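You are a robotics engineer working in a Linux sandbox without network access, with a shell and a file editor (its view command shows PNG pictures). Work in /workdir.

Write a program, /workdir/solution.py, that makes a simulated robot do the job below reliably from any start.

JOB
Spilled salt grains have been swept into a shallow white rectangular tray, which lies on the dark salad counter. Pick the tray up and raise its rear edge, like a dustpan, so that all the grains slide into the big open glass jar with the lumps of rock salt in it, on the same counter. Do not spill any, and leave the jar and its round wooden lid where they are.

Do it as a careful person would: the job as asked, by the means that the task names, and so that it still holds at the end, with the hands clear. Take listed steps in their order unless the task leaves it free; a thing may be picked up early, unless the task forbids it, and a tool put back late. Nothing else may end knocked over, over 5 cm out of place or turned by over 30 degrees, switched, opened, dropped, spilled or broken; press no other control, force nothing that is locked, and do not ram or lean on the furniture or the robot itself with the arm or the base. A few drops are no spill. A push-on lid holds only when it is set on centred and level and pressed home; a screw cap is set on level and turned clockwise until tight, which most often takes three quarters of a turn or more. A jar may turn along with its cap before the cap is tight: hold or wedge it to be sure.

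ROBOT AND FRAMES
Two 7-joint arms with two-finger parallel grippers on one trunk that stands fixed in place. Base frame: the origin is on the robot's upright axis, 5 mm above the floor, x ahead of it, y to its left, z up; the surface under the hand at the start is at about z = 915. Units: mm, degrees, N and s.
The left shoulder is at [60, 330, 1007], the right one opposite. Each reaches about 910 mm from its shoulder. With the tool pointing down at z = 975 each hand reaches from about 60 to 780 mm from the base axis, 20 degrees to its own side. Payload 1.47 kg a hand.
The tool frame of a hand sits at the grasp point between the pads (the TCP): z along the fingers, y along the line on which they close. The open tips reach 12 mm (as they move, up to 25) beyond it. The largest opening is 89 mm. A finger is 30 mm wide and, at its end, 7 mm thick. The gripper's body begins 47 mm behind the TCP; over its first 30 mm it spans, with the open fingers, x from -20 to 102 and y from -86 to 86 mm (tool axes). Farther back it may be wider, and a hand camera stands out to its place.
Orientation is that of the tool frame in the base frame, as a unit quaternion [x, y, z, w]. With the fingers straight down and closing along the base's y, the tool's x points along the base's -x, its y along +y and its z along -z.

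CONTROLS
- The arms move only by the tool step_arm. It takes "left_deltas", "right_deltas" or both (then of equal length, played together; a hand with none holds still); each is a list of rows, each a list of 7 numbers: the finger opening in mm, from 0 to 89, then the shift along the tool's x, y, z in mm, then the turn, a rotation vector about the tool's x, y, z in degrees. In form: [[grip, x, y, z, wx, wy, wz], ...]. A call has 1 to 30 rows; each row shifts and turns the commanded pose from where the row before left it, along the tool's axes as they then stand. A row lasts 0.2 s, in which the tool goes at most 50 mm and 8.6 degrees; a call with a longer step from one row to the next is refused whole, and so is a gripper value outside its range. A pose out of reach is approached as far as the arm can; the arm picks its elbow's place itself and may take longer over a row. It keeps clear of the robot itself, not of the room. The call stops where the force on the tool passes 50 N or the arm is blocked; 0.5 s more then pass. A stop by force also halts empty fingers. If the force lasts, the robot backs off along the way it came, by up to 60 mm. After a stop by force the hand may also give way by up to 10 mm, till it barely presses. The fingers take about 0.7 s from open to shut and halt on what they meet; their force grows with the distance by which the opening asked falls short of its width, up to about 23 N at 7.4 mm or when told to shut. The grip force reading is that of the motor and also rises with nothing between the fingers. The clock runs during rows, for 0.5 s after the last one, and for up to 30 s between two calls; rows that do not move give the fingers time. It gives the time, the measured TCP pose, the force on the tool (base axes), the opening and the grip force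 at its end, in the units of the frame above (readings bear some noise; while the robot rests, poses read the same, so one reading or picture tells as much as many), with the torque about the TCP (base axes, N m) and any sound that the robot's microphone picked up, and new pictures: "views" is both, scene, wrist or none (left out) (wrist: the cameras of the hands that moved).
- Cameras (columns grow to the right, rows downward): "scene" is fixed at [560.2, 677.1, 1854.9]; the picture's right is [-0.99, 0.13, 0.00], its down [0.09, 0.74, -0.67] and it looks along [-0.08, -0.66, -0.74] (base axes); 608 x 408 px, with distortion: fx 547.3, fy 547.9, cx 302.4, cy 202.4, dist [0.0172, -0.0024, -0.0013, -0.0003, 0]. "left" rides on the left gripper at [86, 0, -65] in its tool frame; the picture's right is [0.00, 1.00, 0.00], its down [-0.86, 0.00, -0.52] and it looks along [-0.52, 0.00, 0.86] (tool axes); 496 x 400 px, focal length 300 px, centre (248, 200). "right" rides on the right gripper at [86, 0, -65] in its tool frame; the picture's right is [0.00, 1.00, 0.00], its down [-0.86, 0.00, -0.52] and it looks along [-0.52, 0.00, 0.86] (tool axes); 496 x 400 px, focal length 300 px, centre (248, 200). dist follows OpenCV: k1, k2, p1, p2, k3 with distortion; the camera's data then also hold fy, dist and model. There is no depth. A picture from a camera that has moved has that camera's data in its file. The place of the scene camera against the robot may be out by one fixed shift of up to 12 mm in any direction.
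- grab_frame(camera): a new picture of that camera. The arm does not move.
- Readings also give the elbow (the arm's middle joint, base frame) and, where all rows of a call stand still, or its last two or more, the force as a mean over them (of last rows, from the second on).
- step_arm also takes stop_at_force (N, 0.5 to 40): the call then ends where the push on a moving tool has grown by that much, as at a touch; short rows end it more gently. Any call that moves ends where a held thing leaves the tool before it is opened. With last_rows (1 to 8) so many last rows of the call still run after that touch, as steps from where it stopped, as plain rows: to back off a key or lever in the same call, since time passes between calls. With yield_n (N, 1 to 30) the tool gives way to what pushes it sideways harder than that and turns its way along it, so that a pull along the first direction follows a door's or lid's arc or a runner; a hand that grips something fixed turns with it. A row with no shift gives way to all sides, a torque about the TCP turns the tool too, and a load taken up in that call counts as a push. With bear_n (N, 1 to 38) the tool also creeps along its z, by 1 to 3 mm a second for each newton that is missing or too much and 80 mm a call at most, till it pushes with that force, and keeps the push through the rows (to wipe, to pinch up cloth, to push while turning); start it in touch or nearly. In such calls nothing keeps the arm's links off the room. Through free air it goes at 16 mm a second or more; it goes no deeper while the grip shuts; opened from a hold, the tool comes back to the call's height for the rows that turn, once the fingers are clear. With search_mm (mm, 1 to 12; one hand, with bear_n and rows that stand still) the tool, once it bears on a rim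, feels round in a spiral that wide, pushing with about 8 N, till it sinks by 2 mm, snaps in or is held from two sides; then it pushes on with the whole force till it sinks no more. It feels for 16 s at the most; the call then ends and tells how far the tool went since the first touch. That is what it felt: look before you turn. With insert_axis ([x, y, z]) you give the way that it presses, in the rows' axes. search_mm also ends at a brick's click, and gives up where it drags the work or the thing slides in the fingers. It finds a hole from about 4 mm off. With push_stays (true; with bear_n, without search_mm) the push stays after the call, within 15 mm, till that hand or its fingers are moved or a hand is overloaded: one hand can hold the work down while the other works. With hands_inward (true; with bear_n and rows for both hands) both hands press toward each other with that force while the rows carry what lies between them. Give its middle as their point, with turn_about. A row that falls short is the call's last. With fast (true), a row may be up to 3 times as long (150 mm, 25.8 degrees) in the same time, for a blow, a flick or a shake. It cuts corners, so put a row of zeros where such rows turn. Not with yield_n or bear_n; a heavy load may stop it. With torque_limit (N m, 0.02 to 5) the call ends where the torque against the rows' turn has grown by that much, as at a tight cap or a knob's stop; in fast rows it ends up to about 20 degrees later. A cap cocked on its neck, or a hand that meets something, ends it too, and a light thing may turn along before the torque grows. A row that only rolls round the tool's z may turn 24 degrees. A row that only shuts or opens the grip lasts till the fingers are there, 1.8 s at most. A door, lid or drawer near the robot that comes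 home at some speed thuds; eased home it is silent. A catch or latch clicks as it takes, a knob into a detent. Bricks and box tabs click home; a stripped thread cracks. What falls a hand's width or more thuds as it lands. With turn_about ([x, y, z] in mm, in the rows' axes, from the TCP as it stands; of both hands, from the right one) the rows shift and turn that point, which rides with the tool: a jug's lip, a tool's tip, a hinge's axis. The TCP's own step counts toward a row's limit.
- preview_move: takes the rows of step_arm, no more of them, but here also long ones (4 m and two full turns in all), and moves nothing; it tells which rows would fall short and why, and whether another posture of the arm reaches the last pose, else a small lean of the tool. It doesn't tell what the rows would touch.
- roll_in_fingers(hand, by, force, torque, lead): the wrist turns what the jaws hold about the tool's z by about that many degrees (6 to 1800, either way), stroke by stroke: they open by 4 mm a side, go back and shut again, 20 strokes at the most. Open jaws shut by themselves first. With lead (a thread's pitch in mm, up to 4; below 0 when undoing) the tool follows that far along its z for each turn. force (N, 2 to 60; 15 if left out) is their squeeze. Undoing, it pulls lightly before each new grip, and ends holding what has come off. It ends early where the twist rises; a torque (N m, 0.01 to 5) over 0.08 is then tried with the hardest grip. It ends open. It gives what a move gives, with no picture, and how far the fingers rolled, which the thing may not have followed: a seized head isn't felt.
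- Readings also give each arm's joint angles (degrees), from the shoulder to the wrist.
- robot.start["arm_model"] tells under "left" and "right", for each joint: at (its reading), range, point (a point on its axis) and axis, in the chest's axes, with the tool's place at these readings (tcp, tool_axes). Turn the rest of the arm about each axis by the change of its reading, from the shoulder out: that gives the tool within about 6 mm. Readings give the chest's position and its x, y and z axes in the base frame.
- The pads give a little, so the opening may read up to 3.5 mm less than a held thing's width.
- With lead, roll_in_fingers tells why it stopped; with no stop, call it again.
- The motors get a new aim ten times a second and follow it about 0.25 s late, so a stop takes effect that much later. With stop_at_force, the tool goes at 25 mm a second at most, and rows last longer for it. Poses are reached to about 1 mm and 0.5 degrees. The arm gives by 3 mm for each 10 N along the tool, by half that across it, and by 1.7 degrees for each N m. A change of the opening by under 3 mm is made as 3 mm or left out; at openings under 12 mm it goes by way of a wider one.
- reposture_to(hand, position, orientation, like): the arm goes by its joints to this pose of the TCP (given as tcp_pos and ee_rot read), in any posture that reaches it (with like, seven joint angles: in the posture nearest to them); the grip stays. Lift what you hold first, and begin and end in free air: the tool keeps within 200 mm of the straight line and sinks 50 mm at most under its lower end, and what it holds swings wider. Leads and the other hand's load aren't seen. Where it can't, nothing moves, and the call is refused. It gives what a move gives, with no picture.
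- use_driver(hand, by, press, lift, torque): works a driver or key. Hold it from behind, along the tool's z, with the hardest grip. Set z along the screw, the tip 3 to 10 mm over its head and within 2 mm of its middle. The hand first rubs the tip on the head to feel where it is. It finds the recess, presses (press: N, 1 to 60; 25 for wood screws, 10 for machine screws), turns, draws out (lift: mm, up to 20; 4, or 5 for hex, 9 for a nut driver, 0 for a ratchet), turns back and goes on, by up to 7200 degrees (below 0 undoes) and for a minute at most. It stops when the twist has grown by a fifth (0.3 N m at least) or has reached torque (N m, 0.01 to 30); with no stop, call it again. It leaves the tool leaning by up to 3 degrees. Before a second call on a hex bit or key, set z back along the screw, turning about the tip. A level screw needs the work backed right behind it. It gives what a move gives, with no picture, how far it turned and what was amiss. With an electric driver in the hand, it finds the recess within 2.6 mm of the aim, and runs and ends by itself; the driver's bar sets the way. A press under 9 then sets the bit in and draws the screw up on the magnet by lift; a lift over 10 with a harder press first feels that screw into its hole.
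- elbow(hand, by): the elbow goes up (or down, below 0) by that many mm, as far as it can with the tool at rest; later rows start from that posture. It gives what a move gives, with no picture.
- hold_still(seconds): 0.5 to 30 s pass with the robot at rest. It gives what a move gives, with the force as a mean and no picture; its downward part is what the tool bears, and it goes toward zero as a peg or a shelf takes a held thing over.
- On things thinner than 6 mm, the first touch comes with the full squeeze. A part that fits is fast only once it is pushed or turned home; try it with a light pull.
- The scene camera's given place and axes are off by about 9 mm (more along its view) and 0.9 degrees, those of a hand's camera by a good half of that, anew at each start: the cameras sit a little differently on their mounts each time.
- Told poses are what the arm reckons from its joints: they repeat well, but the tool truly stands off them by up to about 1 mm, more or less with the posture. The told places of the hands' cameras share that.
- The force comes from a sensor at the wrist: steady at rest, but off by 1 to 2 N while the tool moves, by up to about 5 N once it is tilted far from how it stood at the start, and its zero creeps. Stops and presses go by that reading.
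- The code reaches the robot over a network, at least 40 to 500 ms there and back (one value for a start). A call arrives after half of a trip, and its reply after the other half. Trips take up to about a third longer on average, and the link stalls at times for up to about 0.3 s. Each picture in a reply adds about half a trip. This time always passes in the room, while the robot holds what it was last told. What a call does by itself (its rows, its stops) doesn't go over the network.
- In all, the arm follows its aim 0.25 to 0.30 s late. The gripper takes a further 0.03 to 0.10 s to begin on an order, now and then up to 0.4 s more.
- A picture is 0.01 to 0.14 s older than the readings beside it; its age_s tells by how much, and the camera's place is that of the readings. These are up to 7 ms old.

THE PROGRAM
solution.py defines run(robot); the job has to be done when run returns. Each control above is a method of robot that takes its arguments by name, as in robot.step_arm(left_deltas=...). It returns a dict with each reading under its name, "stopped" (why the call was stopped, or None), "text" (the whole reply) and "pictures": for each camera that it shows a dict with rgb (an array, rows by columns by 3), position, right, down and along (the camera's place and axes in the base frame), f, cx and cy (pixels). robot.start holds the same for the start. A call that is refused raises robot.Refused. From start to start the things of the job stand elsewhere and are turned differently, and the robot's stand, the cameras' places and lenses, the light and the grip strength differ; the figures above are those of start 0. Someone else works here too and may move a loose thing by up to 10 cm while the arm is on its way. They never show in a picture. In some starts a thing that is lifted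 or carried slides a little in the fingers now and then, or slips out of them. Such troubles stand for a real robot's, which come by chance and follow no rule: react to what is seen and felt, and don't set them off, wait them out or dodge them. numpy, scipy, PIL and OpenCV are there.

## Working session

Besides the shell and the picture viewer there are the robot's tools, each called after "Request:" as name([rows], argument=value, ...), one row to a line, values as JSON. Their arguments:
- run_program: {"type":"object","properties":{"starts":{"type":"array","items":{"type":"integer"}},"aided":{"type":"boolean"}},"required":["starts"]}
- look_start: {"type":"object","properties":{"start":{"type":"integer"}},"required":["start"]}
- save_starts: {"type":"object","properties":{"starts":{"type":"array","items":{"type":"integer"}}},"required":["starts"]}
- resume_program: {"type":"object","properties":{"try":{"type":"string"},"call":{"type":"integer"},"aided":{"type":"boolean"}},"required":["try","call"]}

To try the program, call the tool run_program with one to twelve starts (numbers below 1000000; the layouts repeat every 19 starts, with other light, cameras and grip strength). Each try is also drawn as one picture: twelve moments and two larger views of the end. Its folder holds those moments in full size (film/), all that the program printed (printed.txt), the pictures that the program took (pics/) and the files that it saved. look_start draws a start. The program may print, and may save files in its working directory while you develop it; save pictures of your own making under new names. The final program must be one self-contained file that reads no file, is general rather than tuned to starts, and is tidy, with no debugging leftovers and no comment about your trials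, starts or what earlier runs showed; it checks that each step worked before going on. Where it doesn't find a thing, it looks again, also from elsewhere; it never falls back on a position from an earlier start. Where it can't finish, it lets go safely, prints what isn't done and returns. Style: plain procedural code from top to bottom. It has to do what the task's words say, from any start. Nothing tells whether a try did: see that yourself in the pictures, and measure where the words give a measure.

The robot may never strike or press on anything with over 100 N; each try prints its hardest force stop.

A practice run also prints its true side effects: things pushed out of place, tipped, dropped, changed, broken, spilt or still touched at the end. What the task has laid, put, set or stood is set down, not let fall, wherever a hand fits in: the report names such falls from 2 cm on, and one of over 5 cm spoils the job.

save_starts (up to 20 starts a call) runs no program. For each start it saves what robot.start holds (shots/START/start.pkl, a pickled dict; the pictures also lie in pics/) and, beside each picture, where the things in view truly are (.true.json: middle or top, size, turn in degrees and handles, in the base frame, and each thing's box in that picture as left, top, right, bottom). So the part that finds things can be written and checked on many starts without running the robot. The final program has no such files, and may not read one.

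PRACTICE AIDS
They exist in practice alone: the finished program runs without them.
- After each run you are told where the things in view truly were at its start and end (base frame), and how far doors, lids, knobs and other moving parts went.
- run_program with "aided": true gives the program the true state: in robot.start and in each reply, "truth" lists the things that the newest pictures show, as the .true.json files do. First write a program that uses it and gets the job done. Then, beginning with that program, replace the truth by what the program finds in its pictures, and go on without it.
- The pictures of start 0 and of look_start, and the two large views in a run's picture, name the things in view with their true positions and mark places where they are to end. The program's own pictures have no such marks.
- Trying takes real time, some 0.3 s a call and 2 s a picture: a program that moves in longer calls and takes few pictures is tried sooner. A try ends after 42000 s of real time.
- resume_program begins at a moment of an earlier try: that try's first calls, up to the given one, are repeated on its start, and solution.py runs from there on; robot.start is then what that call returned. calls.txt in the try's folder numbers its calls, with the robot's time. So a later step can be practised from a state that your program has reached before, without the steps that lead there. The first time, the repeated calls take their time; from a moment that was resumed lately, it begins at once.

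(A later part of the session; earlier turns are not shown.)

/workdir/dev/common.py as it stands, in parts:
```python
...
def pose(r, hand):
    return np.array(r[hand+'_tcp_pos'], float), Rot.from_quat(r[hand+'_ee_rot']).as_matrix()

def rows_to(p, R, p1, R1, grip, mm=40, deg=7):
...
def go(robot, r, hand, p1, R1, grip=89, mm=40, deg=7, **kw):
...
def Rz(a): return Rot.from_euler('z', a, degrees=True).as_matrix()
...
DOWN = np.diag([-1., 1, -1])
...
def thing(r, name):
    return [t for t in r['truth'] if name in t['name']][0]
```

View /workdir/dev/v.png

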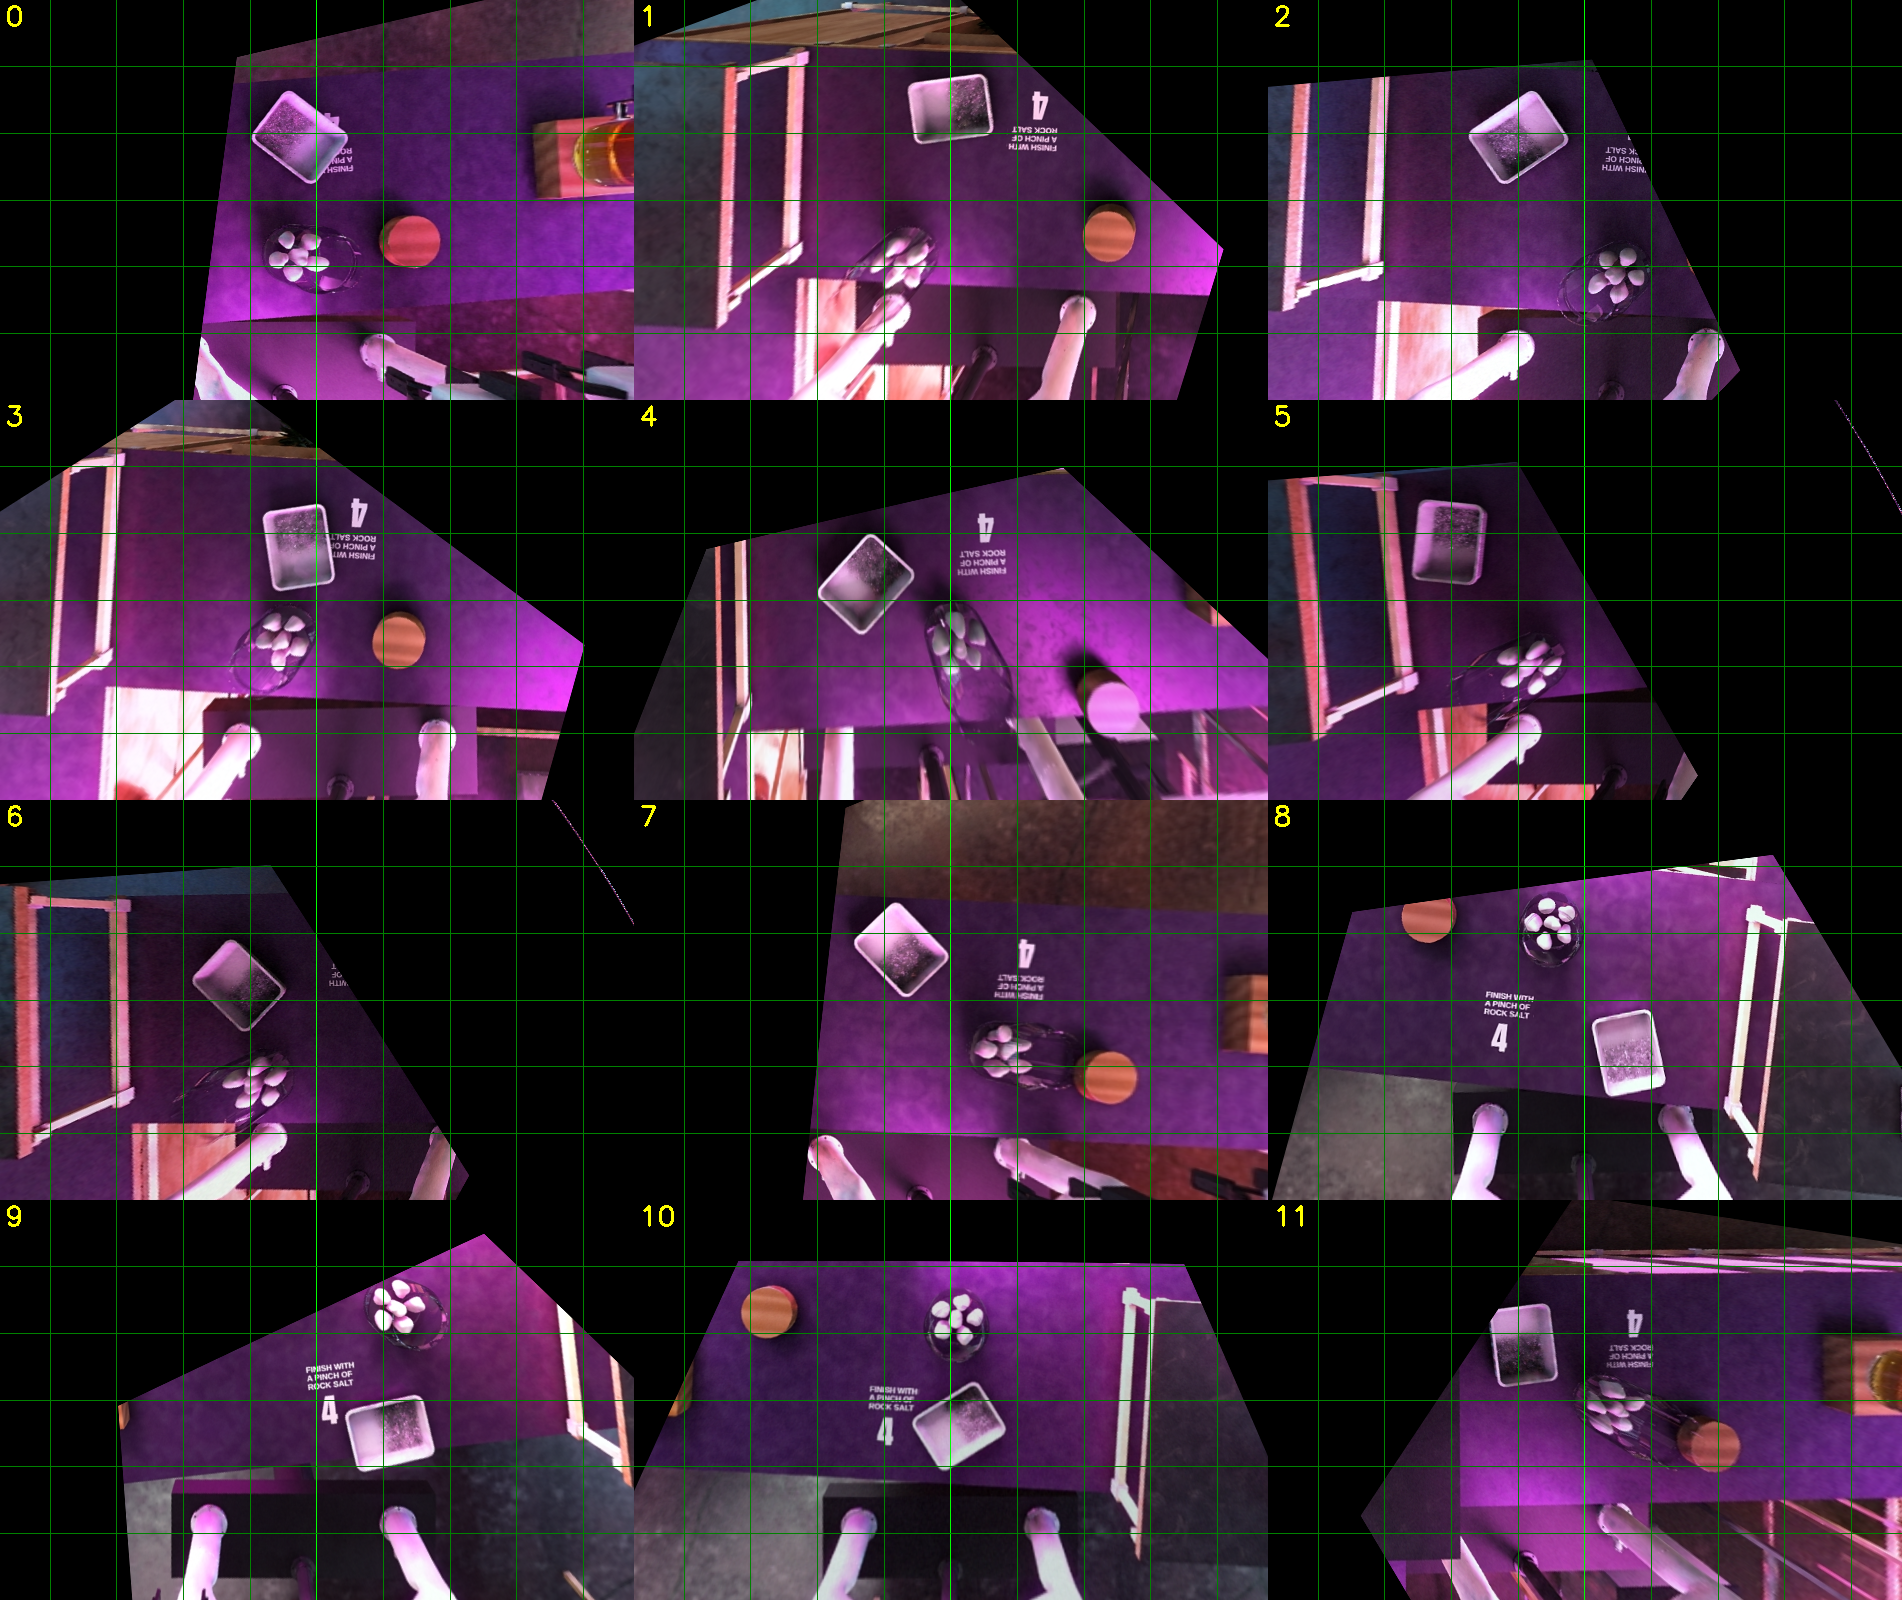

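View /workdir/dev/v2.png

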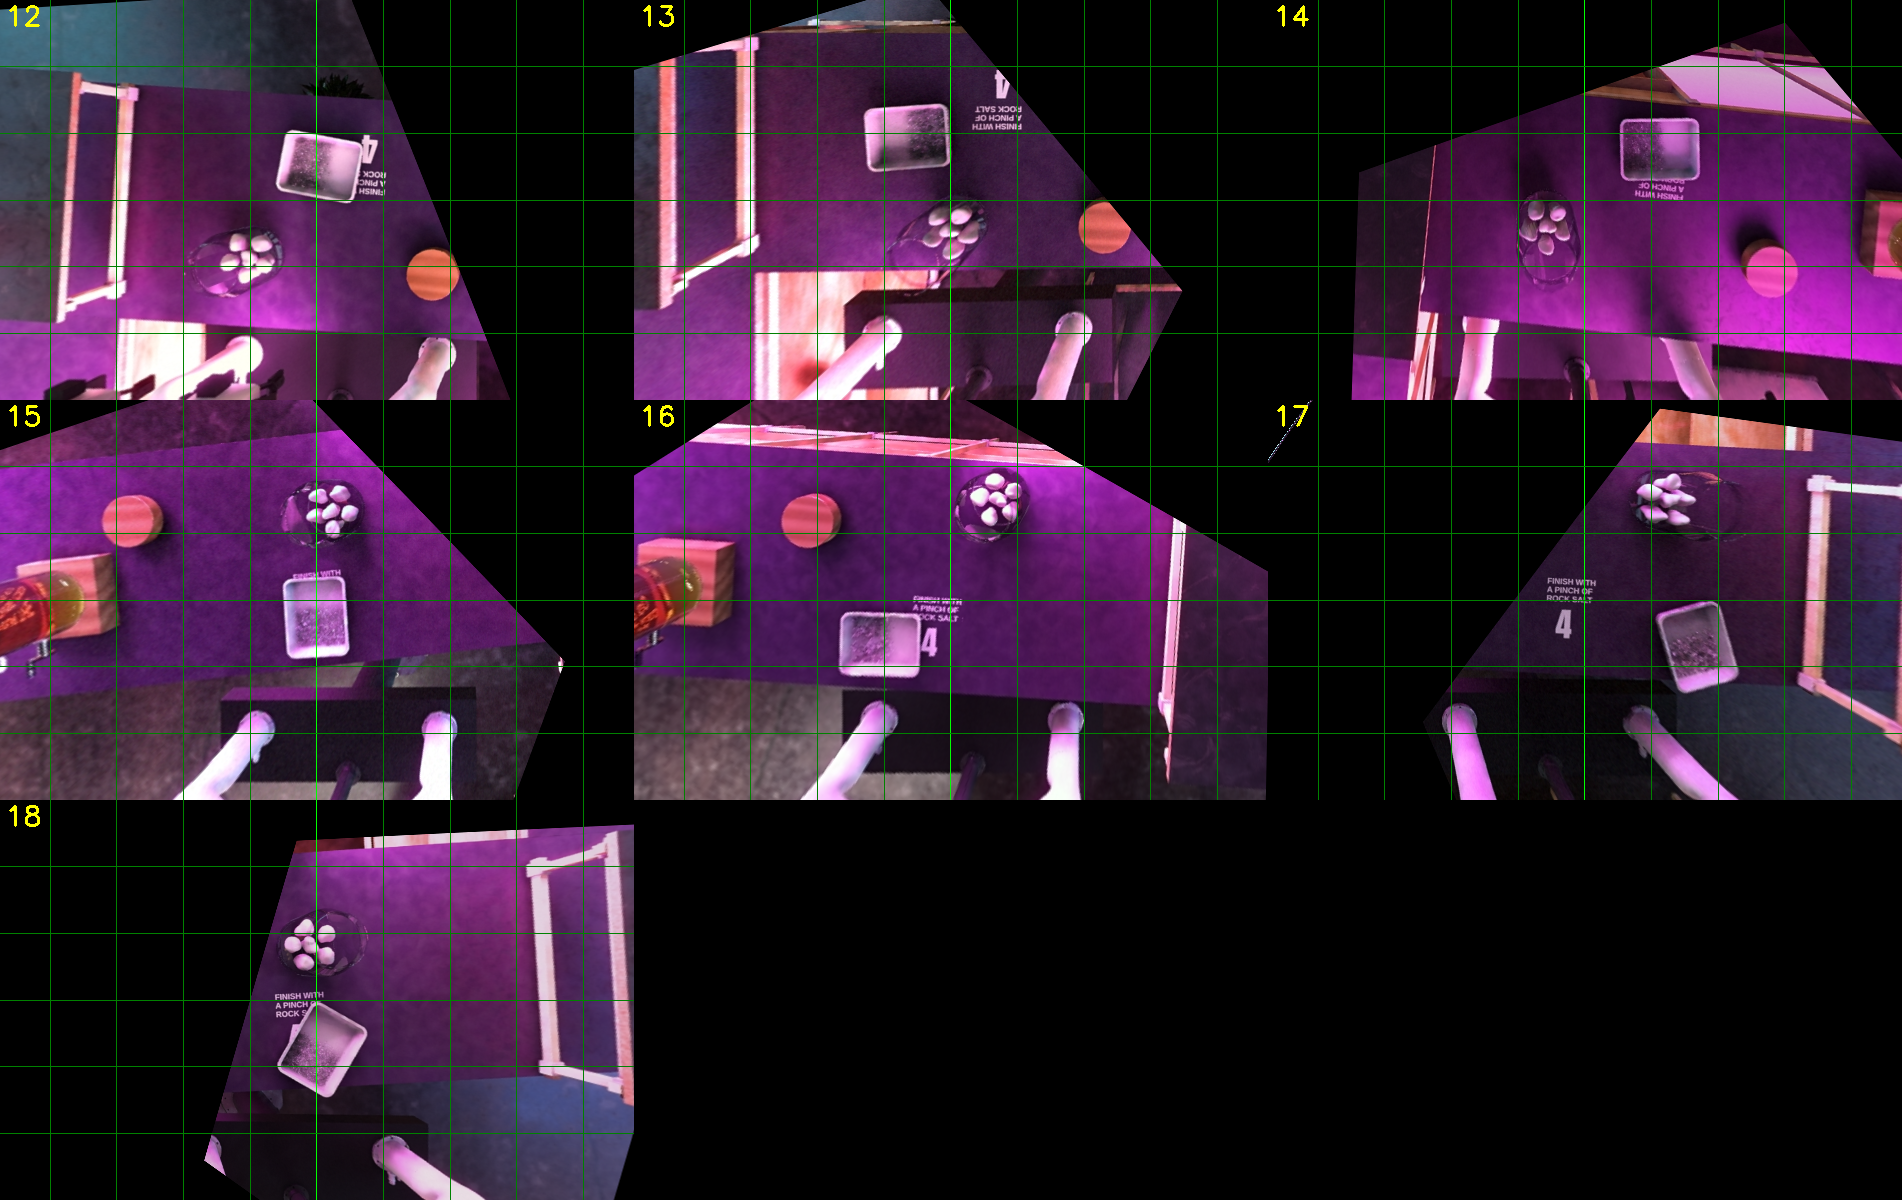

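```bash
cd /workdir; cat > dev/kin0.py <<'EOF'
import numpy as np, pickle
from scipy.spatial.transform import Rotation as Rot
def fk(m, q, chest=np.array([0,0,1007.1])):
    R=np.eye(3); t=chest.copy(); pts=[];axs=[]
    for k in range(7):
        p=np.array(m['point'][k]); a=np.array(m['axis'][k]); a/=np.linalg.norm(a)
        pts.append(R@p+t); axs.append(R@a)
        Rk=Rot.from_rotvec(a*np.radians(q[k]-m['at'][k])).as_matrix()
        t=t+R@(p-Rk@p); R=R@Rk
    return R@np.array(m['tcp'])+t, R@np.array(m['tool_axes']).T, np.array(pts), np.array(axs)
if __name__=='__main__':
    np.set_printoptions(precision=2,suppress=True)
    s=pickle.load(open('shots/8/start.pkl','rb'))
    for h in ('right','left'):
        m=s['arm_model'][h]
        print(*fk(m,[0]*7),sep='\n')
    m=s['arm_model']['right']
    print(*fk(m,[106.3, -50.7, -58.9, 121.2, -41.1, 93.4, -174.2]),sep='\n')
    for i in range(19):
        s=pickle.load(open(f'shots/{i}/start.pkl','rb'))
        print(i,s['left_joint angles'],s['right_joint angles'],s['chest position'])
EOF
python3 dev/kin0.py; python3 -c "
import cv2
im=cv2.imread('/workdir/runs/002_start8/film/11_18s.png'); print(im.shape)
cv2.imwrite('/workdir/dev/v.png',cv2.resize(im,None,fx=2.5,fy=2.5,interpolation=cv2.INTER_CUBIC))"
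```

```text
[ -41.05 -330.03 1889.34]
[[-1.  0. -0.]
 [-0. -1. -0.]
 [-0. -0.  1.]]
[[  60.   -330.   1007.1 ]
 [  60.   -330.   1007.1 ]
 [  60.01 -330.02 1300.1 ]
 [ 112.51 -330.01 1300.11]
 [  35.   -329.95 1642.56]
 [  35.   -329.95 1642.56]
 [ -41.02 -330.03 1739.54]]
[[ 0.  0.  1.]
 [-0.  1.  0.]
 [ 0.  0.  1.]
 [ 0.  1.  0.]
 [-0.  0.  1.]
 [-0.  1.  0.]
 [-0. -0.  1.]]
[ -41.03  329.98 1889.35]
[[-1.  0. -0.]
 [-0. -1. -0.]
 [-0. -0.  1.]]
[[  60.    330.   1007.1 ]
 [  60.    330.   1007.1 ]
 [  59.94  330.   1300.1 ]
 [ 112.47  330.01 1300.06]
 [  34.95  330.01 1642.57]
 [  34.95  330.01 1642.57]
 [ -41.06  330.01 1739.55]]
[[ 0.  0. -1.]
 [-0.  1.  0.]
 [ 0. -0. -1.]
 [-0.  1.  0.]
 [ 0. -0. -1.]
 [-0.  1.  0.]
 [ 0.  0. -1.]]
[ 412.63 -194.89 1026.5 ]
[[-0.6  -0.8  -0.03]
 [-0.8   0.6  -0.04]
 [ 0.05  0.   -1.  ]]
[[  60.   -330.   1007.1 ]
 [  60.   -330.   1007.1 ]
 [ 123.67 -547.61 1192.69]
 [ 161.98 -518.51 1213.69]
 [ 380.98 -251.34 1276.48]
 [ 380.98 -251.34 1276.48]
 [ 417.05 -189.57 1176.14]]
[[ 0.    0.    1.  ]
 [-0.96 -0.28  0.  ]
 [ 0.22 -0.74  0.63]
 [-0.65  0.38  0.66]
 [ 0.51  0.86  0.01]
 [-0.86  0.51  0.01]
 [-0.03 -0.04 -1.  ]]
0 [36.7, -8.6, 2.0, 57.7, 0.4, 130.9, -141.1] [44.2, 7.7, 1.2, 37.3, -0.2, 135.0, -134.8] [-0.2, -0.1, 1007.1]
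1 [38.0, -7.9, 0.5, 54.7, 0.1, 133.3, -141.4] [39.9, 2.2, 2.8, 42.8, -0.1, 135.1, -137.5] [-0.1, 0.1, 1007.0]
2 [30.7, -1.7, 10.3, 48.9, 0.4, 132.8, -138.6] [42.0, -6.9, -1.9, 54.9, -0.3, 132.1, -140.0] [-0.0, -0.0, 1007.2]
3 [37.0, -8.1, 1.6, 56.0, 0.3, 132.1, -141.2] [34.0, 9.1, 15.5, 34.3, -3.5, 137.0, -133.2] [0.1, 0.0, 1007.1]
4 [65.8, -18.0, -17.1, 62.9, -7.2, 134.1, -135.5] [43.7, 6.4, 0.0, 37.1, 0.0, 136.5, -136.3] [-0.1, 0.0, 1007.1]
5 [49.5, -23.1, -7.7, 68.1, -4.4, 134.7, -140.7] [65.1, -41.8, -29.8, 98.8, -21.9, 117.2, -148.4] [0.0, -0.0, 1007.0]
6 [53.7, -23.5, -9.7, 70.3, -5.4, 133.0, -138.7] [53.3, -38.0, -26.2, 99.5, -17.3, 114.5, -155.3] [-0.1, -0.1, 1006.9]
7 [61.3, -12.8, -15.6, 62.1, -4.5, 130.1, -136.9] [37.0, -7.6, 2.6, 57.6, 0.4, 130.0, -140.2] [-0.0, 0.0, 1007.2]
8 [36.4, -1.5, 6.0, 50.6, 0.2, 130.8, -137.5] [39.9, -0.2, 3.3, 49.1, 0.0, 131.1, -136.9] [0.1, 0.0, 1007.0]
9 [61.2, -40.3, -28.8, 99.1, -20.2, 116.2, -150.9] [53.9, -17.4, -10.7, 62.2, -4.6, 135.0, -139.6] [0.0, 0.3, 1007.1]
10 [42.1, 6.6, 1.4, 35.6, -0.3, 137.8, -136.7] [25.1, -1.5, 14.9, 46.7, 0.6, 134.8, -139.5] [-0.1, -0.1, 1007.0]
11 [49.4, -11.9, -8.4, 58.1, -2.3, 133.7, -140.4] [25.2, -1.2, 15.4, 46.6, 0.5, 134.6, -139.1] [-0.0, -0.1, 1007.1]
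12 [42.4, -5.1, -2.2, 51.6, -0.2, 133.5, -139.9] [43.4, 0.6, -1.5, 44.7, 0.0, 134.7, -138.1] [0.0, -0.1, 1007.0]
13 [32.6, 8.2, 14.7, 32.1, -3.2, 139.9, -135.3] [39.0, -4.6, 0.1, 49.2, 0.1, 135.3, -140.8] [0.2, 0.1, 1007.0]
14 [33.7, -3.5, 6.7, 51.5, 0.6, 131.9, -139.2] [37.6, -9.0, 1.0, 57.8, 0.2, 131.2, -141.2] [0.1, -0.1, 1007.0]
15 [42.3, 3.9, 0.2, 39.8, 0.1, 136.4, -137.6] [43.1, -4.8, -2.9, 50.6, -0.3, 134.1, -140.0] [-0.0, 0.0, 1007.1]
16 [43.1, -10.5, -3.5, 58.8, -0.8, 131.7, -140.8] [40.9, -1.7, 0.9, 49.2, 0.1, 132.3, -138.2] [0.0, 0.1, 1006.9]
17 [73.4, -45.2, -31.5, 98.2, -25.3, 119.8, -143.3] [59.3, -22.3, -12.2, 64.9, -6.8, 136.8, -137.0] [-0.1, 0.0, 1007.0]
18 [36.9, 3.0, 5.4, 40.0, -0.4, 137.0, -137.9] [48.3, 12.5, -8.4, 25.4, 2.9, 142.1, -137.7] [-0.1, 0.0, 1007.2]
(400, 640, 3)
```

View /workdir/dev/v.png

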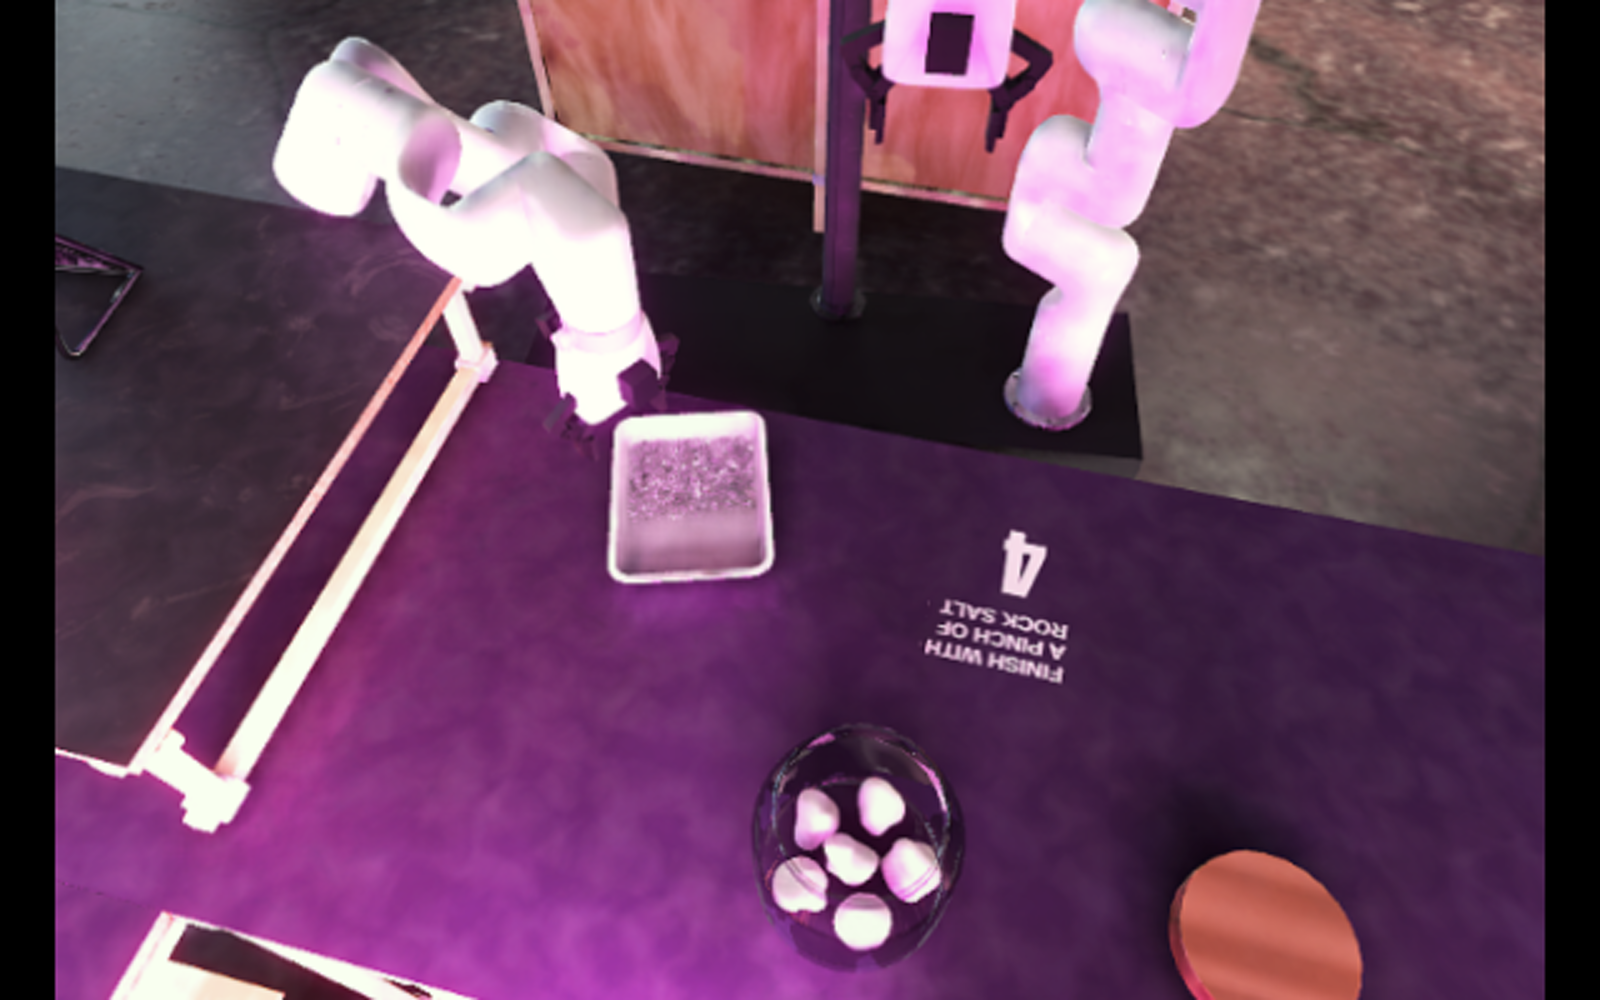

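```bash
cd /workdir; cat dev/common.py > solution.py; cat >> solution.py <<'EOF'

def show(r, hand, tag):
    t = thing(r, 'tray')
    print(tag, t['centre'], t['yaw'], t['tilt'], t['foot_top_z'], 'w', r[hand+'_grip_width'], 'gf', r[hand+'_grip_force'], 'F', r[hand+'_wrist_force'], 'M', r[hand+'_moment'], 'tcp', r[hand+'_tcp_pos'])

def run(robot):
    r = robot.start
    hand = 'right'
    r = go(robot, r, 'left', [300, 330, 1300], DOWN)
    for lean in (0, 15, 30, 45):
        tray = thing(r, 'tray')
        T = np.array(tray['centre']); z0 = tray['foot_top_z'][0]
        Rt = Rz(tray['yaw'])
        out = Rt @ np.array([0, -1., 0])
        up = np.array([0, 0, 1.])
        a = np.radians(lean)
        z = -(np.cos(a)*up + np.sin(a)*out)
        x = -Rt[:, 0]
        R = np.stack([x, np.cross(z, x), z], 1)
        rim = np.array([T[0], T[1], z0+28]) + out*83 + Rt[:, 0]*10
        p = rim - z*5
        r = go(robot, r, hand, p - z*60, R, 30)
        r = go(robot, r, hand, p, R, 30, mm=10, stop_at_force=6)
        show(r, hand, 'at')
        r = robot.step_arm(**{hand+'_deltas': [[0, 0, 0, 0, 0, 0, 0]]*4}, views='both')
        show(r, hand, 'shut %d' % lean)
        p0, R0 = pose(r, hand)
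        r = go(robot, r, hand, p0+[0, 0, 70], R0, 0, mm=10, views='both')
        show(r, hand, 'lifted')
        r = robot.hold_still(seconds=3)
        show(r, hand, 'held')
        r = go(robot, r, hand, p0, R0, 0, mm=10, stop_at_force=6)
        r = robot.step_arm(**{hand+'_deltas': [[30, 0, 0, 0, 0, 0, 0]]*3})
        r = go(robot, r, hand, p - z*60, R, 30, mm=15, views='scene')
        show(r, hand, 'left')
EOF
```

```text
(no output)
```

Request:
run_program(starts=[18], aided=true)

```text
start 18: the program ran to its end; ended at 93 s after 33 calls; force stops 0; side effects: none; picture: runs/003_start18/film.png
truly, at the start (base frame, mm): shallow salad tray middle [475.0, 21.0, 941.0], turned -30.0 degrees; big salt jar middle [774.0, 60.0, 1015.0], turned 17.0 degrees
truly, at the end (base frame, mm): shallow salad tray middle [490.0, 43.0, 941.0], turned -31.0 degrees; big salt jar middle [774.0, 60.0, 1015.0], turned 17.0 degrees; rock salt lump middle [742.0, 19.0, 960.0], turned 167.0 degrees; rock salt lump middle [724.0, 78.0, 960.0], turned 117.0 degrees; rock salt lump middle [774.0, 59.0, 960.0], turned -93.0 degrees; rock salt lump middle [803.0, 17.0, 960.0], turned -143.0 degrees; rock salt lump middle [775.0, 113.0, 960.0], turned 67.0 degrees; rock salt lump middle [825.0, 75.0, 960.0], turned 17.0 degrees
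1] M [0.07, -0.07, -0.01] tcp [435.2, -70.1, 1018.2]
err [0.4 0.1 0.1] 0.28 [46.7, -24.2, -16.5, 142.5, 14.0, 35.3, -129.8] [-0.9, -0.9, -0.1]
err [ 0.1 -1.  -0. ] 0.27 [51.6, -14.5, -18.7, 143.2, 21.1, 25.1, -135.0] [-1.3, -0.7, 1.2]
at [478.0, 24.0, 941.0] -30.0 0 [927.0, 955.0] w 30.0 gf 0.0 F [-1.3, -0.7, 1.2] M [0.14, -0.1, -0.03] tcp [444.0, -56.0, 959.3]
shut 30 [477.0, 24.0, 967.0] -30.0 17 [928.0, 1006.0] w 2.9 gf 25.9 F [-0.7, -0.7, -0.2] M [-0.01, -0.05, -0.02] tcp [444.1, -55.5, 958.5]
err [-0.2 -0.4  0.8] 0.11 [47.8, -19.8, -15.4, 136.2, 13.7, 37.0, -127.3] [-0.9, -0.8, -1.7]
lifted [477.0, 24.0, 1037.0] -30.0 17 [998.0, 1076.0] w 2.9 gf 25.6 F [-0.9, -0.8, -1.7] M [-0.01, -0.09, -0.03] tcp [443.9, -55.9, 1029.3]
held [477.0, 24.0, 1037.0] -30.0 17 [998.0, 1076.0] w 2.9 gf 25.4 F [-0.8, -0.8, -2.0] M [-0.01, -0.06, -0.02] tcp [444.0, -55.9, 1029.2]
err [-0.5  0.1 -0.5] 0.11 [51.4, -14.3, -18.3, 143.1, 20.9, 25.1, -134.6] [-0.8, -0.7, -1.6]
err [-0.3 -1.1 -0.6] 0.43 [46.6, -24.5, -16.6, 142.9, 14.3, 35.0, -130.0] [-0.8, -0.8, -0.1]
left [481.0, 30.0, 941.0] -30.0 0 [927.0, 955.0] w 30.0 gf 0.0 F [-0.8, -0.8, -0.1] M [0.12, -0.11, -0.03] tcp [428.6, -82.1, 1010.7]
err [0.6 1.  0.5] 0.47 [57.7, -31.5, -27.3, 154.7, 27.9, 15.8, -145.6] [-1.4, -1.3, 0.0]
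stopped stopped in row 6 (right hand): the force on the tool changed by as much as was asked; the commanded pose now lies on the row's line, as far along as the tool got
err [-0.8 -1.7  1.4] 0.51 [81.3, -22.2, -44.9, 150.8, 41.2, 5.2, -156.5] [-0.9, -1.5, 0.9]
at [481.0, 30.0, 941.0] -30.0 0 [927.0, 955.0] w 30.0 gf 0.0 F [-0.9, -1.5, 0.9] M [0.18, -0.15, -0.04] tcp [445.6, -51.6, 959.9]
shut 45 [480.0, 27.0, 985.0] -31.0 32 [927.0, 1042.0] w 2.9 gf 25.3 F [-1.3, -1.6, -0.1] M [0.07, -0.12, -0.03] tcp [445.7, -51.2, 959.0]
err [-0.2 -1.   0.2] 0.15 [60.9, -25.9, -27.1, 146.7, 26.6, 17.8, -140.2] [-1.2, -1.4, -1.8]
lifted [480.0, 26.0, 1055.0] -31.0 32 [998.0, 1112.0] w 2.9 gf 24.6 F [-1.2, -1.4, -1.8] M [0.05, -0.11, -0.03] tcp [445.5, -52.2, 1029.2]
held [480.0, 26.0, 1054.0] -31.0 32 [997.0, 1111.0] w 2.9 gf 24.9 F [-1.2, -1.4, -1.8] M [0.05, -0.11, -0.04] tcp [445.3, -52.1, 1028.7]
err [ 0.2  0.5 -0.1] 0.11 [81.9, -21.9, -45.3, 150.7, 40.4, 5.1, -155.7] [-1.3, -1.5, -1.7]
err [-0.1 -1.  -0.9] 0.25 [58.7, -32.2, -28.8, 155.1, 27.1, 15.8, -145.5] [-1.2, -1.2, -0.1]
left [490.0, 43.0, 941.0] -31.0 0 [927.0, 955.0] w 30.0 gf 0.1 F [-1.2, -1.2, -0.1] M [0.16, -0.14, -0.05] tcp [425.1, -87.7, 1000.1]
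```

```bash
cd /workdir; cat runs/003_start18/printed.txt | cut -c1-220 | head -30; ls runs/003_start18/pics/*.png
```

```text
err [-0.1  0.  -0.5] 0.26 [28.8, -27.3, -14.3, 82.2, -7.6, 124.1, -168.2] [0.0, -0.1, 0.1]
err [-0.2 -0.4  0.2] 0.26 [49.4, -1.4, -13.7, 109.7, -0.3, 71.9, -114.3] [0.6, 0.0, 0.4]
err [-0.3  0.7 -1. ] 0.35 [48.8, 0.8, -13.1, 117.3, 0.1, 62.0, -114.1] [-0.1, -0.1, 0.3]
at [475.0, 21.0, 941.0] -30.0 0 [927.0, 955.0] w 30.5 gf 0.1 F [-0.1, -0.1, 0.3] M [0.02, 0.0, 0.0] tcp [441.9, -55.2, 959.0]
shut 0 [475.0, 20.0, 942.0] -30.0 1 [927.0, 957.0] w 6.5 gf 27.5 F [0.2, 1.1, 2.5] M [0.47, -0.28, 0.06] tcp [442.5, -55.0, 960.7]
err [ 0.1  0.4 -1.1] 0.88 [48.3, -1.5, -12.3, 108.3, -0.4, 73.2, -113.7] [0.2, -0.1, -1.6]
lifted [474.0, 18.0, 994.0] -30.0 13 [962.0, 1027.0] w 2.9 gf 25.0 F [0.2, -0.1, -1.6] M [-0.11, 0.07, 0.01] tcp [442.6, -54.6, 1029.6]
held [475.0, 18.0, 994.0] -30.0 13 [962.0, 1027.0] w 2.9 gf 25.4 F [0.0, 0.1, -1.6] M [-0.14, 0.04, 0.0] tcp [443.0, -54.5, 1029.4]
err [0.5 0.6 2. ] 1.14 [47.5, -0.6, -11.9, 118.9, 0.4, 59.8, -114.4] [-0.7, -1.0, 3.0]
err [ 0.1  0.5 -1.8] 0.77 [47.1, -1.0, -11.2, 109.5, -0.7, 72.0, -114.1] [0.1, -0.1, -0.2]
left [477.0, 21.0, 941.0] -30.0 0 [927.0, 955.0] w 30.0 gf 0.0 F [0.1, -0.1, -0.2] M [0.02, 0.02, 0.01] tcp [442.3, -55.4, 1018.2]
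err [ 0.2 -0.2  0. ] 0.44 [45.8, -14.1, -13.0, 126.9, 4.4, 53.8, -119.2] [-0.4, -0.2, -0.3]
err [-0.1  0.4 -0.5] 0.29 [46.4, -8.2, -13.0, 131.3, 7.3, 43.6, -121.3] [-0.3, -0.5, -0.1]
at [477.0, 21.0, 941.0] -30.0 0 [927.0, 955.0] w 30.0 gf 0.0 F [-0.3, -0.5, -0.1] M [0.07, -0.04, 0.0] tcp [443.4, -56.6, 959.3]
shut 15 [477.0, 22.0, 944.0] -30.0 2 [927.0, 961.0] w 2.9 gf 25.5 F [-0.4, -0.5, -0.1] M [-0.04, 0.04, 0.01] tcp [443.3, -56.7, 958.9]
err [ 0.  -0.6  1.3] 0.36 [45.7, -12.1, -12.1, 123.4, 5.0, 54.9, -118.8] [-0.4, -0.2, -2.0]
lifted [478.0, 22.0, 1011.0] -31.0 4 [988.0, 1034.0] w 2.9 gf 25.0 F [-0.4, -0.2, -2.0] M [-0.09, -0.03, -0.01] tcp [443.3, -57.3, 1030.2]
held [478.0, 22.0, 1011.0] -31.0 4 [988.0, 1034.0] w 2.9 gf 25.0 F [-0.4, -0.3, -2.0] M [-0.08, -0.03, 0.0] tcp [443.3, -57.3, 1029.9]
stopped stopped in row 8 (right hand): the force on the tool changed by as much as was asked; the commanded pose now lies on the row's line, as far along as the tool got
err [0.6 0.3 4.1] 0.69 [45.7, -8.3, -12.4, 130.7, 7.6, 44.3, -121.5] [-0.6, -0.5, 0.4]
err [-0.5  0.3  0.4] 0.38 [44.5, -14.1, -11.6, 127.1, 4.5, 53.6, -119.3] [-0.5, -0.4, -0.1]
left [478.0, 24.0, 941.0] -30.0 0 [927.0, 955.0] w 30.0 gf 0.0 F [-0.5, -0.4, -0.1] M [0.07, -0.07, -0.01] tcp [435.2, -70.1, 1018.2]
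err [0.4 0.1 0.1] 0.28 [46.7, -24.2, -16.5, 142.5, 14.0, 35.3, -129.8] [-0.9, -0.9, -0.1]
err [ 0.1 -1.  -0. ] 0.27 [51.6, -14.5, -18.7, 143.2, 21.1, 25.1, -135.0] [-1.3, -0.7, 1.2]
at [478.0, 24.0, 941.0] -30.0 0 [927.0, 955.0] w 30.0 gf 0.0 F [-1.3, -0.7, 1.2] M [0.14, -0.1, -0.03] tcp [444.0, -56.0, 959.3]
shut 30 [477.0, 24.0, 967.0] -30.0 17 [928.0, 1006.0] w 2.9 gf 25.9 F [-0.7, -0.7, -0.2] M [-0.01, -0.05, -0.02] tcp [444.1, -55.5, 958.5]
err [-0.2 -0.4  0.8] 0.11 [47.8, -19.8, -15.4, 136.2, 13.7, 37.0, -127.3] [-0.9, -0.8, -1.7]
lifted [477.0, 24.0, 1037.0] -30.0 17 [998.0, 1076.0] w 2.9 gf 25.6 F [-0.9, -0.8, -1.7] M [-0.01, -0.09, -0.03] tcp [443.9, -55.9, 1029.3]
held [477.0, 24.0, 1037.0] -30.0 17 [998.0, 1076.0] w 2.9 gf 25.4 F [-0.8, -0.8, -2.0] M [-0.01, -0.06, -0.02] tcp [444.0, -55.9, 1029.2]
err [-0.5  0.1 -0.5] 0.11 [51.4, -14.3, -18.3, 143.1, 20.9, 25.1, -134.6] [-0.8, -0.7, -1.6]
runs/003_start18/pics/000_left.png
runs/003_start18/pics/000_right.png
runs/003_start18/pics/000_scene.png
runs/003_start18/pics/005_right.png
runs/003_start18/pics/005_scene.png
runs/003_start18/pics/006_right.png
runs/003_start18/pics/006_scene.png
runs/003_start18/pics/011_scene.png
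runs/003_start18/pics/015_right.png
runs/003_start18/pics/015_scene.png
runs/003_start18/pics/016_right.png
runs/003_start18/pics/016_scene.png
runs/003_start18/pics/021_scene.png
runs/003_start18/pics/025_right.png
runs/003_start18/pics/025_scene.png
runs/003_start18/pics/026_right.png
runs/003_start18/pics/026_scene.png
runs/003_start18/pics/031_scene.png
runs/003_start18/pics/035_right.png
runs/003_start18/pics/035_scene.png
runs/003_start18/pics/036_right.png
runs/003_start18/pics/036_scene.png
runs/003_start18/pics/041_scene.png
```

View /workdir/runs/003_start18/film.png

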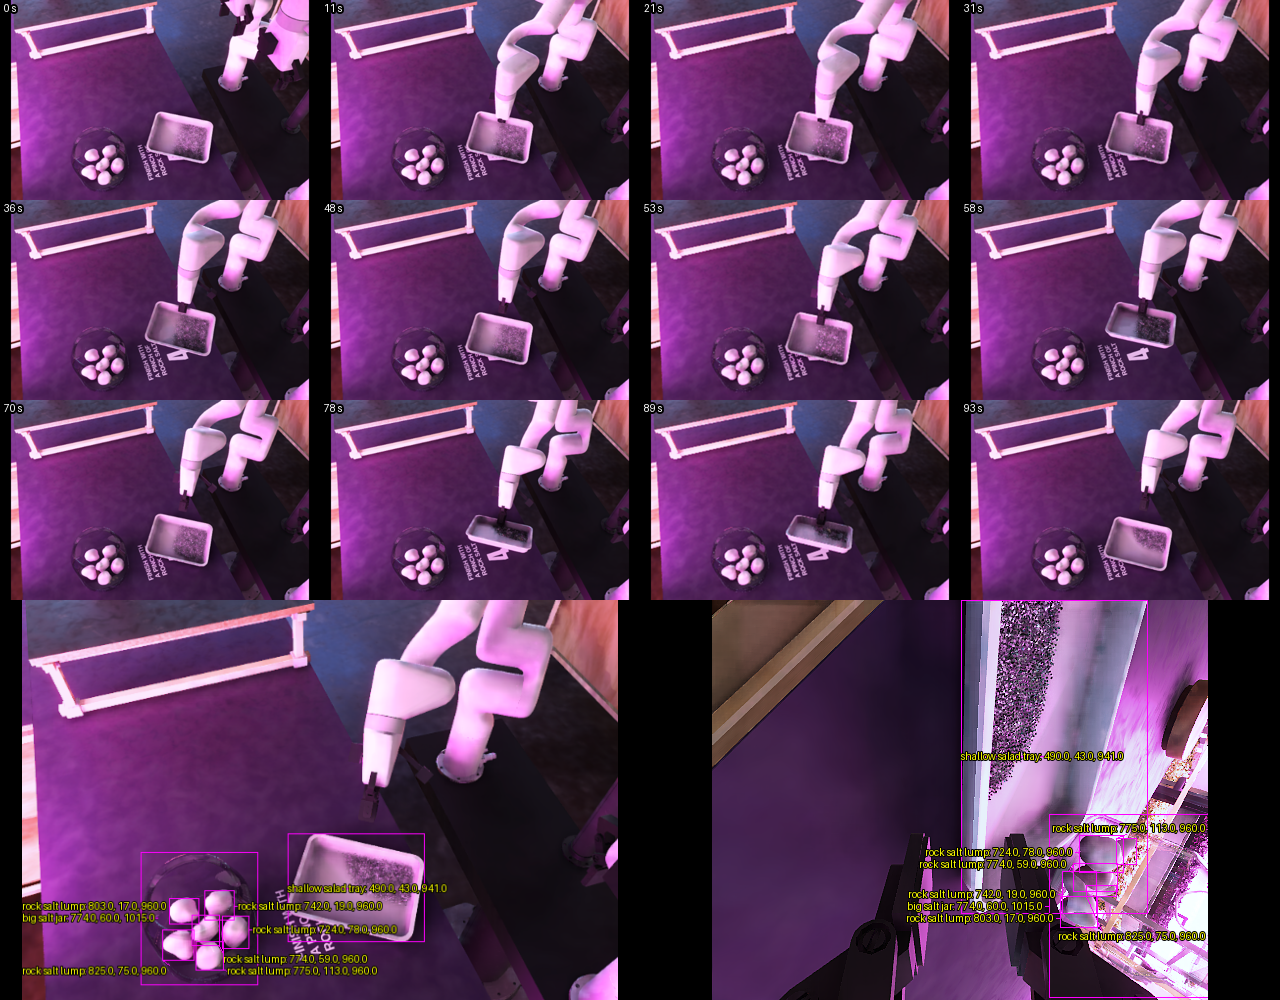

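```bash
cd /workdir; cat dev/common.py > solution.py; cat >> solution.py <<'EOF'

def run(robot):
    r = robot.start
    rng = np.random.default_rng(1)
    log = []
    r = go(robot, r, 'left', [200, 420, 1350], DOWN@Rz(-60))
    hand = 'right'
    for k in range(60):
        p, R = pose(r, hand)
        p1 = np.array([rng.uniform(380, 680), rng.uniform(-250, 60), rng.uniform(1180, 1330)])
        tilt = Rot.from_rotvec(np.radians([rng.uniform(-50, 50), rng.uniform(-70, 10), 0])).as_matrix()
        R1 = tilt @ Rz(rng.uniform(-170, -10)) @ DOWN
        rows = rows_to(p, R, p1, R1, 30, 30, 6)[:12]
        pv = robot.preview_move(right_deltas=rows)
        if 'every' not in pv['text']:
            print(pv['text'])
            log.append((r[hand+'_joint angles'], rows, None, pv['text']))
            continue
        r1 = robot.step_arm(right_deltas=rows)
        log.append((r[hand+'_joint angles'], rows, r1[hand+'_joint angles'], r1['time_s']-r['time_s']))
        print(r1[hand+'_joint angles'], r1['stopped'], len(rows), round(r1['time_s']-r['time_s'], 1))
        r = r1
        if k % 15 == 14:
            r = robot.step_arm(right_deltas=[[30, 0, 0, 0, 0, 0, 0]]*20)
            print('rest', r[hand+'_joint angles'])
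    pickle.dump(log, open('log.pkl', 'wb'))
    r = robot.elbow(hand=hand, by=50)
    print(r['text'])
    r = robot.elbow(hand=hand, by=-50)
    print(r[hand+'_joint angles'])
    r = robot.step_arm(right_deltas=[[30, 0, 0, 0, 0, 0, 0]]*20)
    print(r[hand+'_joint angles'])
    r = robot.reposture_to(hand=hand, position=[400, -150, 1250], orientation=[1, 0, 0, 0], like=[30, 0, 0, 60, 0, 120, 30])
    print(r['text'])
EOF
```

```text
(no output)
```

Request:
run_program(starts=[1], aided=true)

```text
start 1: the program ran to its end; ended at 174 s after 119 calls; force stops 0; side effects: none; picture: runs/004_start1/film.png
truly, at the start (base frame, mm): shallow salad tray middle [874.0, -22.0, 937.0], turned 98.0 degrees; big salt jar middle [431.0, 111.0, 1010.0], turned 156.0 degrees; rock salt lump middle [382.0, 132.0, 956.0], turned 156.0 degrees; rock salt lump middle [395.0, 71.0, 956.0], turned -154.0 degrees; rock salt lump middle [437.0, 162.0, 956.0], turned -4.0 degrees; rock salt lump middle [431.0, 111.0, 956.0], turned 46.0 degrees; rock salt lump middle [457.0, 65.0, 956.0], turned -104.0 degrees; rock salt lump middle [482.0, 121.0, 956.0], turned -54.0 degrees
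truly, at the end (base frame, mm): shallow salad tray middle [874.0, -22.0, 937.0], turned 98.0 degrees; big salt jar middle [431.0, 111.0, 1010.0], turned 156.0 degrees; rock salt lump middle [395.0, 71.0, 956.0], turned -154.0 degrees; rock salt lump middle [457.0, 65.0, 956.0], turned -104.0 degrees; rock salt lump middle [431.0, 111.0, 956.0], turned 46.0 degrees; rock salt lump middle [382.0, 132.0, 956.0], turned 156.0 degrees; rock salt lump middle [482.0, 121.0, 956.0], turned -54.0 degrees; rock salt lump middle [437.0, 162.0, 956.0], turned -4.0 degrees
, -65.7] None 12 3.3
[26.3, 13.2, 25.9, 82.5, -64.6, 84.0, -80.7] None 12 3.1
[17.2, 2.2, 23.6, 91.5, -34.8, 53.1, -33.8] None 12 3.1
[18.8, -18.6, 18.2, 99.3, -16.8, 69.3, -62.8] None 5 1.9
right hand would fall short: row 8 (row 8: the arm is stretched; short by 27.0 mm and 5.0 degrees; no clear posture reaches the last pose from here; it does with the tool turned by [15.0, -7.0, 25.0] degrees about the base axes)
[21.8, -5.9, -19.7, 94.4, 42.9, 73.2, -107.8] None 8 2.6
[9.8, -17.1, 12.6, 97.2, -12.9, 86.0, -25.4] None 12 3.1
[-9.9, -37.7, 33.4, 126.6, -58.7, 51.5, 27.7] None 11 3.0
[10.7, -27.7, 27.2, 113.2, -48.2, 62.3, -48.0] None 12 3.1
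[55.0, -24.2, -37.9, 113.2, 8.7, 23.7, -105.4] None 9 2.7
[31.2, -30.1, -1.1, 109.3, -14.8, 72.0, -65.8] None 7 2.2
[37.4, -25.8, -1.4, 122.5, 23.2, 37.2, -35.1] None 11 3.0
[14.9, -28.9, 13.6, 111.7, 3.5, 64.0, 12.3] None 8 2.3
rest [14.9, -28.9, 13.5, 111.7, 3.5, 63.9, 12.2]
time_s: 165.1
left_tcp_pos: [199.9, 420.0, 1349.6]
left_ee_rot: [-0.499, 0.866, -0.002, 0.0]
left_wrist_force: [-0.2, 0.4, 0.0]
left_moment: [-0.05, -0.03, -0.01]
left_grip_width: 88.8
left_grip_force: 0.0
left_joint angles: [21.6, -30.9, -17.4, 68.4, -13.7, 140.4, -124.3]
left_elbow: [-34.0, 383.9, 1284.0]
right_tcp_pos: [432.3, -99.3, 1236.2]
right_ee_rot: [0.951, 0.132, 0.272, -0.071]
right_wrist_force: [-0.5, 1.0, 0.3]
right_moment: [-0.14, -0.02, -0.11]
right_grip_width: 30.0
right_grip_force: 0.1
right_joint angles: [14.9, -28.9, 13.5, 111.7, 3.5, 63.9, 12.2]
right_elbow: [-37.0, -342.9, 1287.9]
right hand out of reach, approached as far as the arm can: row 1
chest position: [-0.1, 0.1, 1007.0]
chest axes: [[1.0, 0.0, 0.0], [0.0, 1.0, 0.0], [0.0, 0.0, 1.0]]
[-36.5, -45.1, 39.4, 109.4, 39.2, 75.7, -13.6]
[-36.4, -45.0, 39.3, 109.4, 39.1, 75.7, -13.5]
time_s: 173.5
left_tcp_pos: [199.9, 420.1, 1349.5]
left_ee_rot: [-0.499, 0.866, -0.002, 0.0]
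left_wrist_force: [-0.1, 0.3, 0.0]
left_moment: [-0.05, -0.01, 0.0]
left_grip_width: 88.8
left_grip_force: 0.1
left_joint angles: [21.6, -30.9, -17.4, 68.4, -13.7, 140.4, -124.3]
left_elbow: [-34.0, 383.9, 1284.0]
right_tcp_pos: [400.4, -150.0, 1249.7]
right_ee_rot: [1.0, -0.001, 0.0, 0.001]
right_wrist_force: [0.1, 0.5, 0.2]
right_moment: [-0.08, 0.0, 0.01]
right_grip_width: 30.0
right_grip_force: 0.0
right_joint angles: [25.8, -7.2, 1.8, 76.8, 0.2, 110.5, 27.7]
right_elbow: [73.1, -321.9, 1303.9]
chest position: [0.0, 0.1, 1007.0]
chest axes: [[1.0, 0.0001, 0.0], [-0.0001, 1.0, 0.0], [0.0, 0.0, 1.0]]
```

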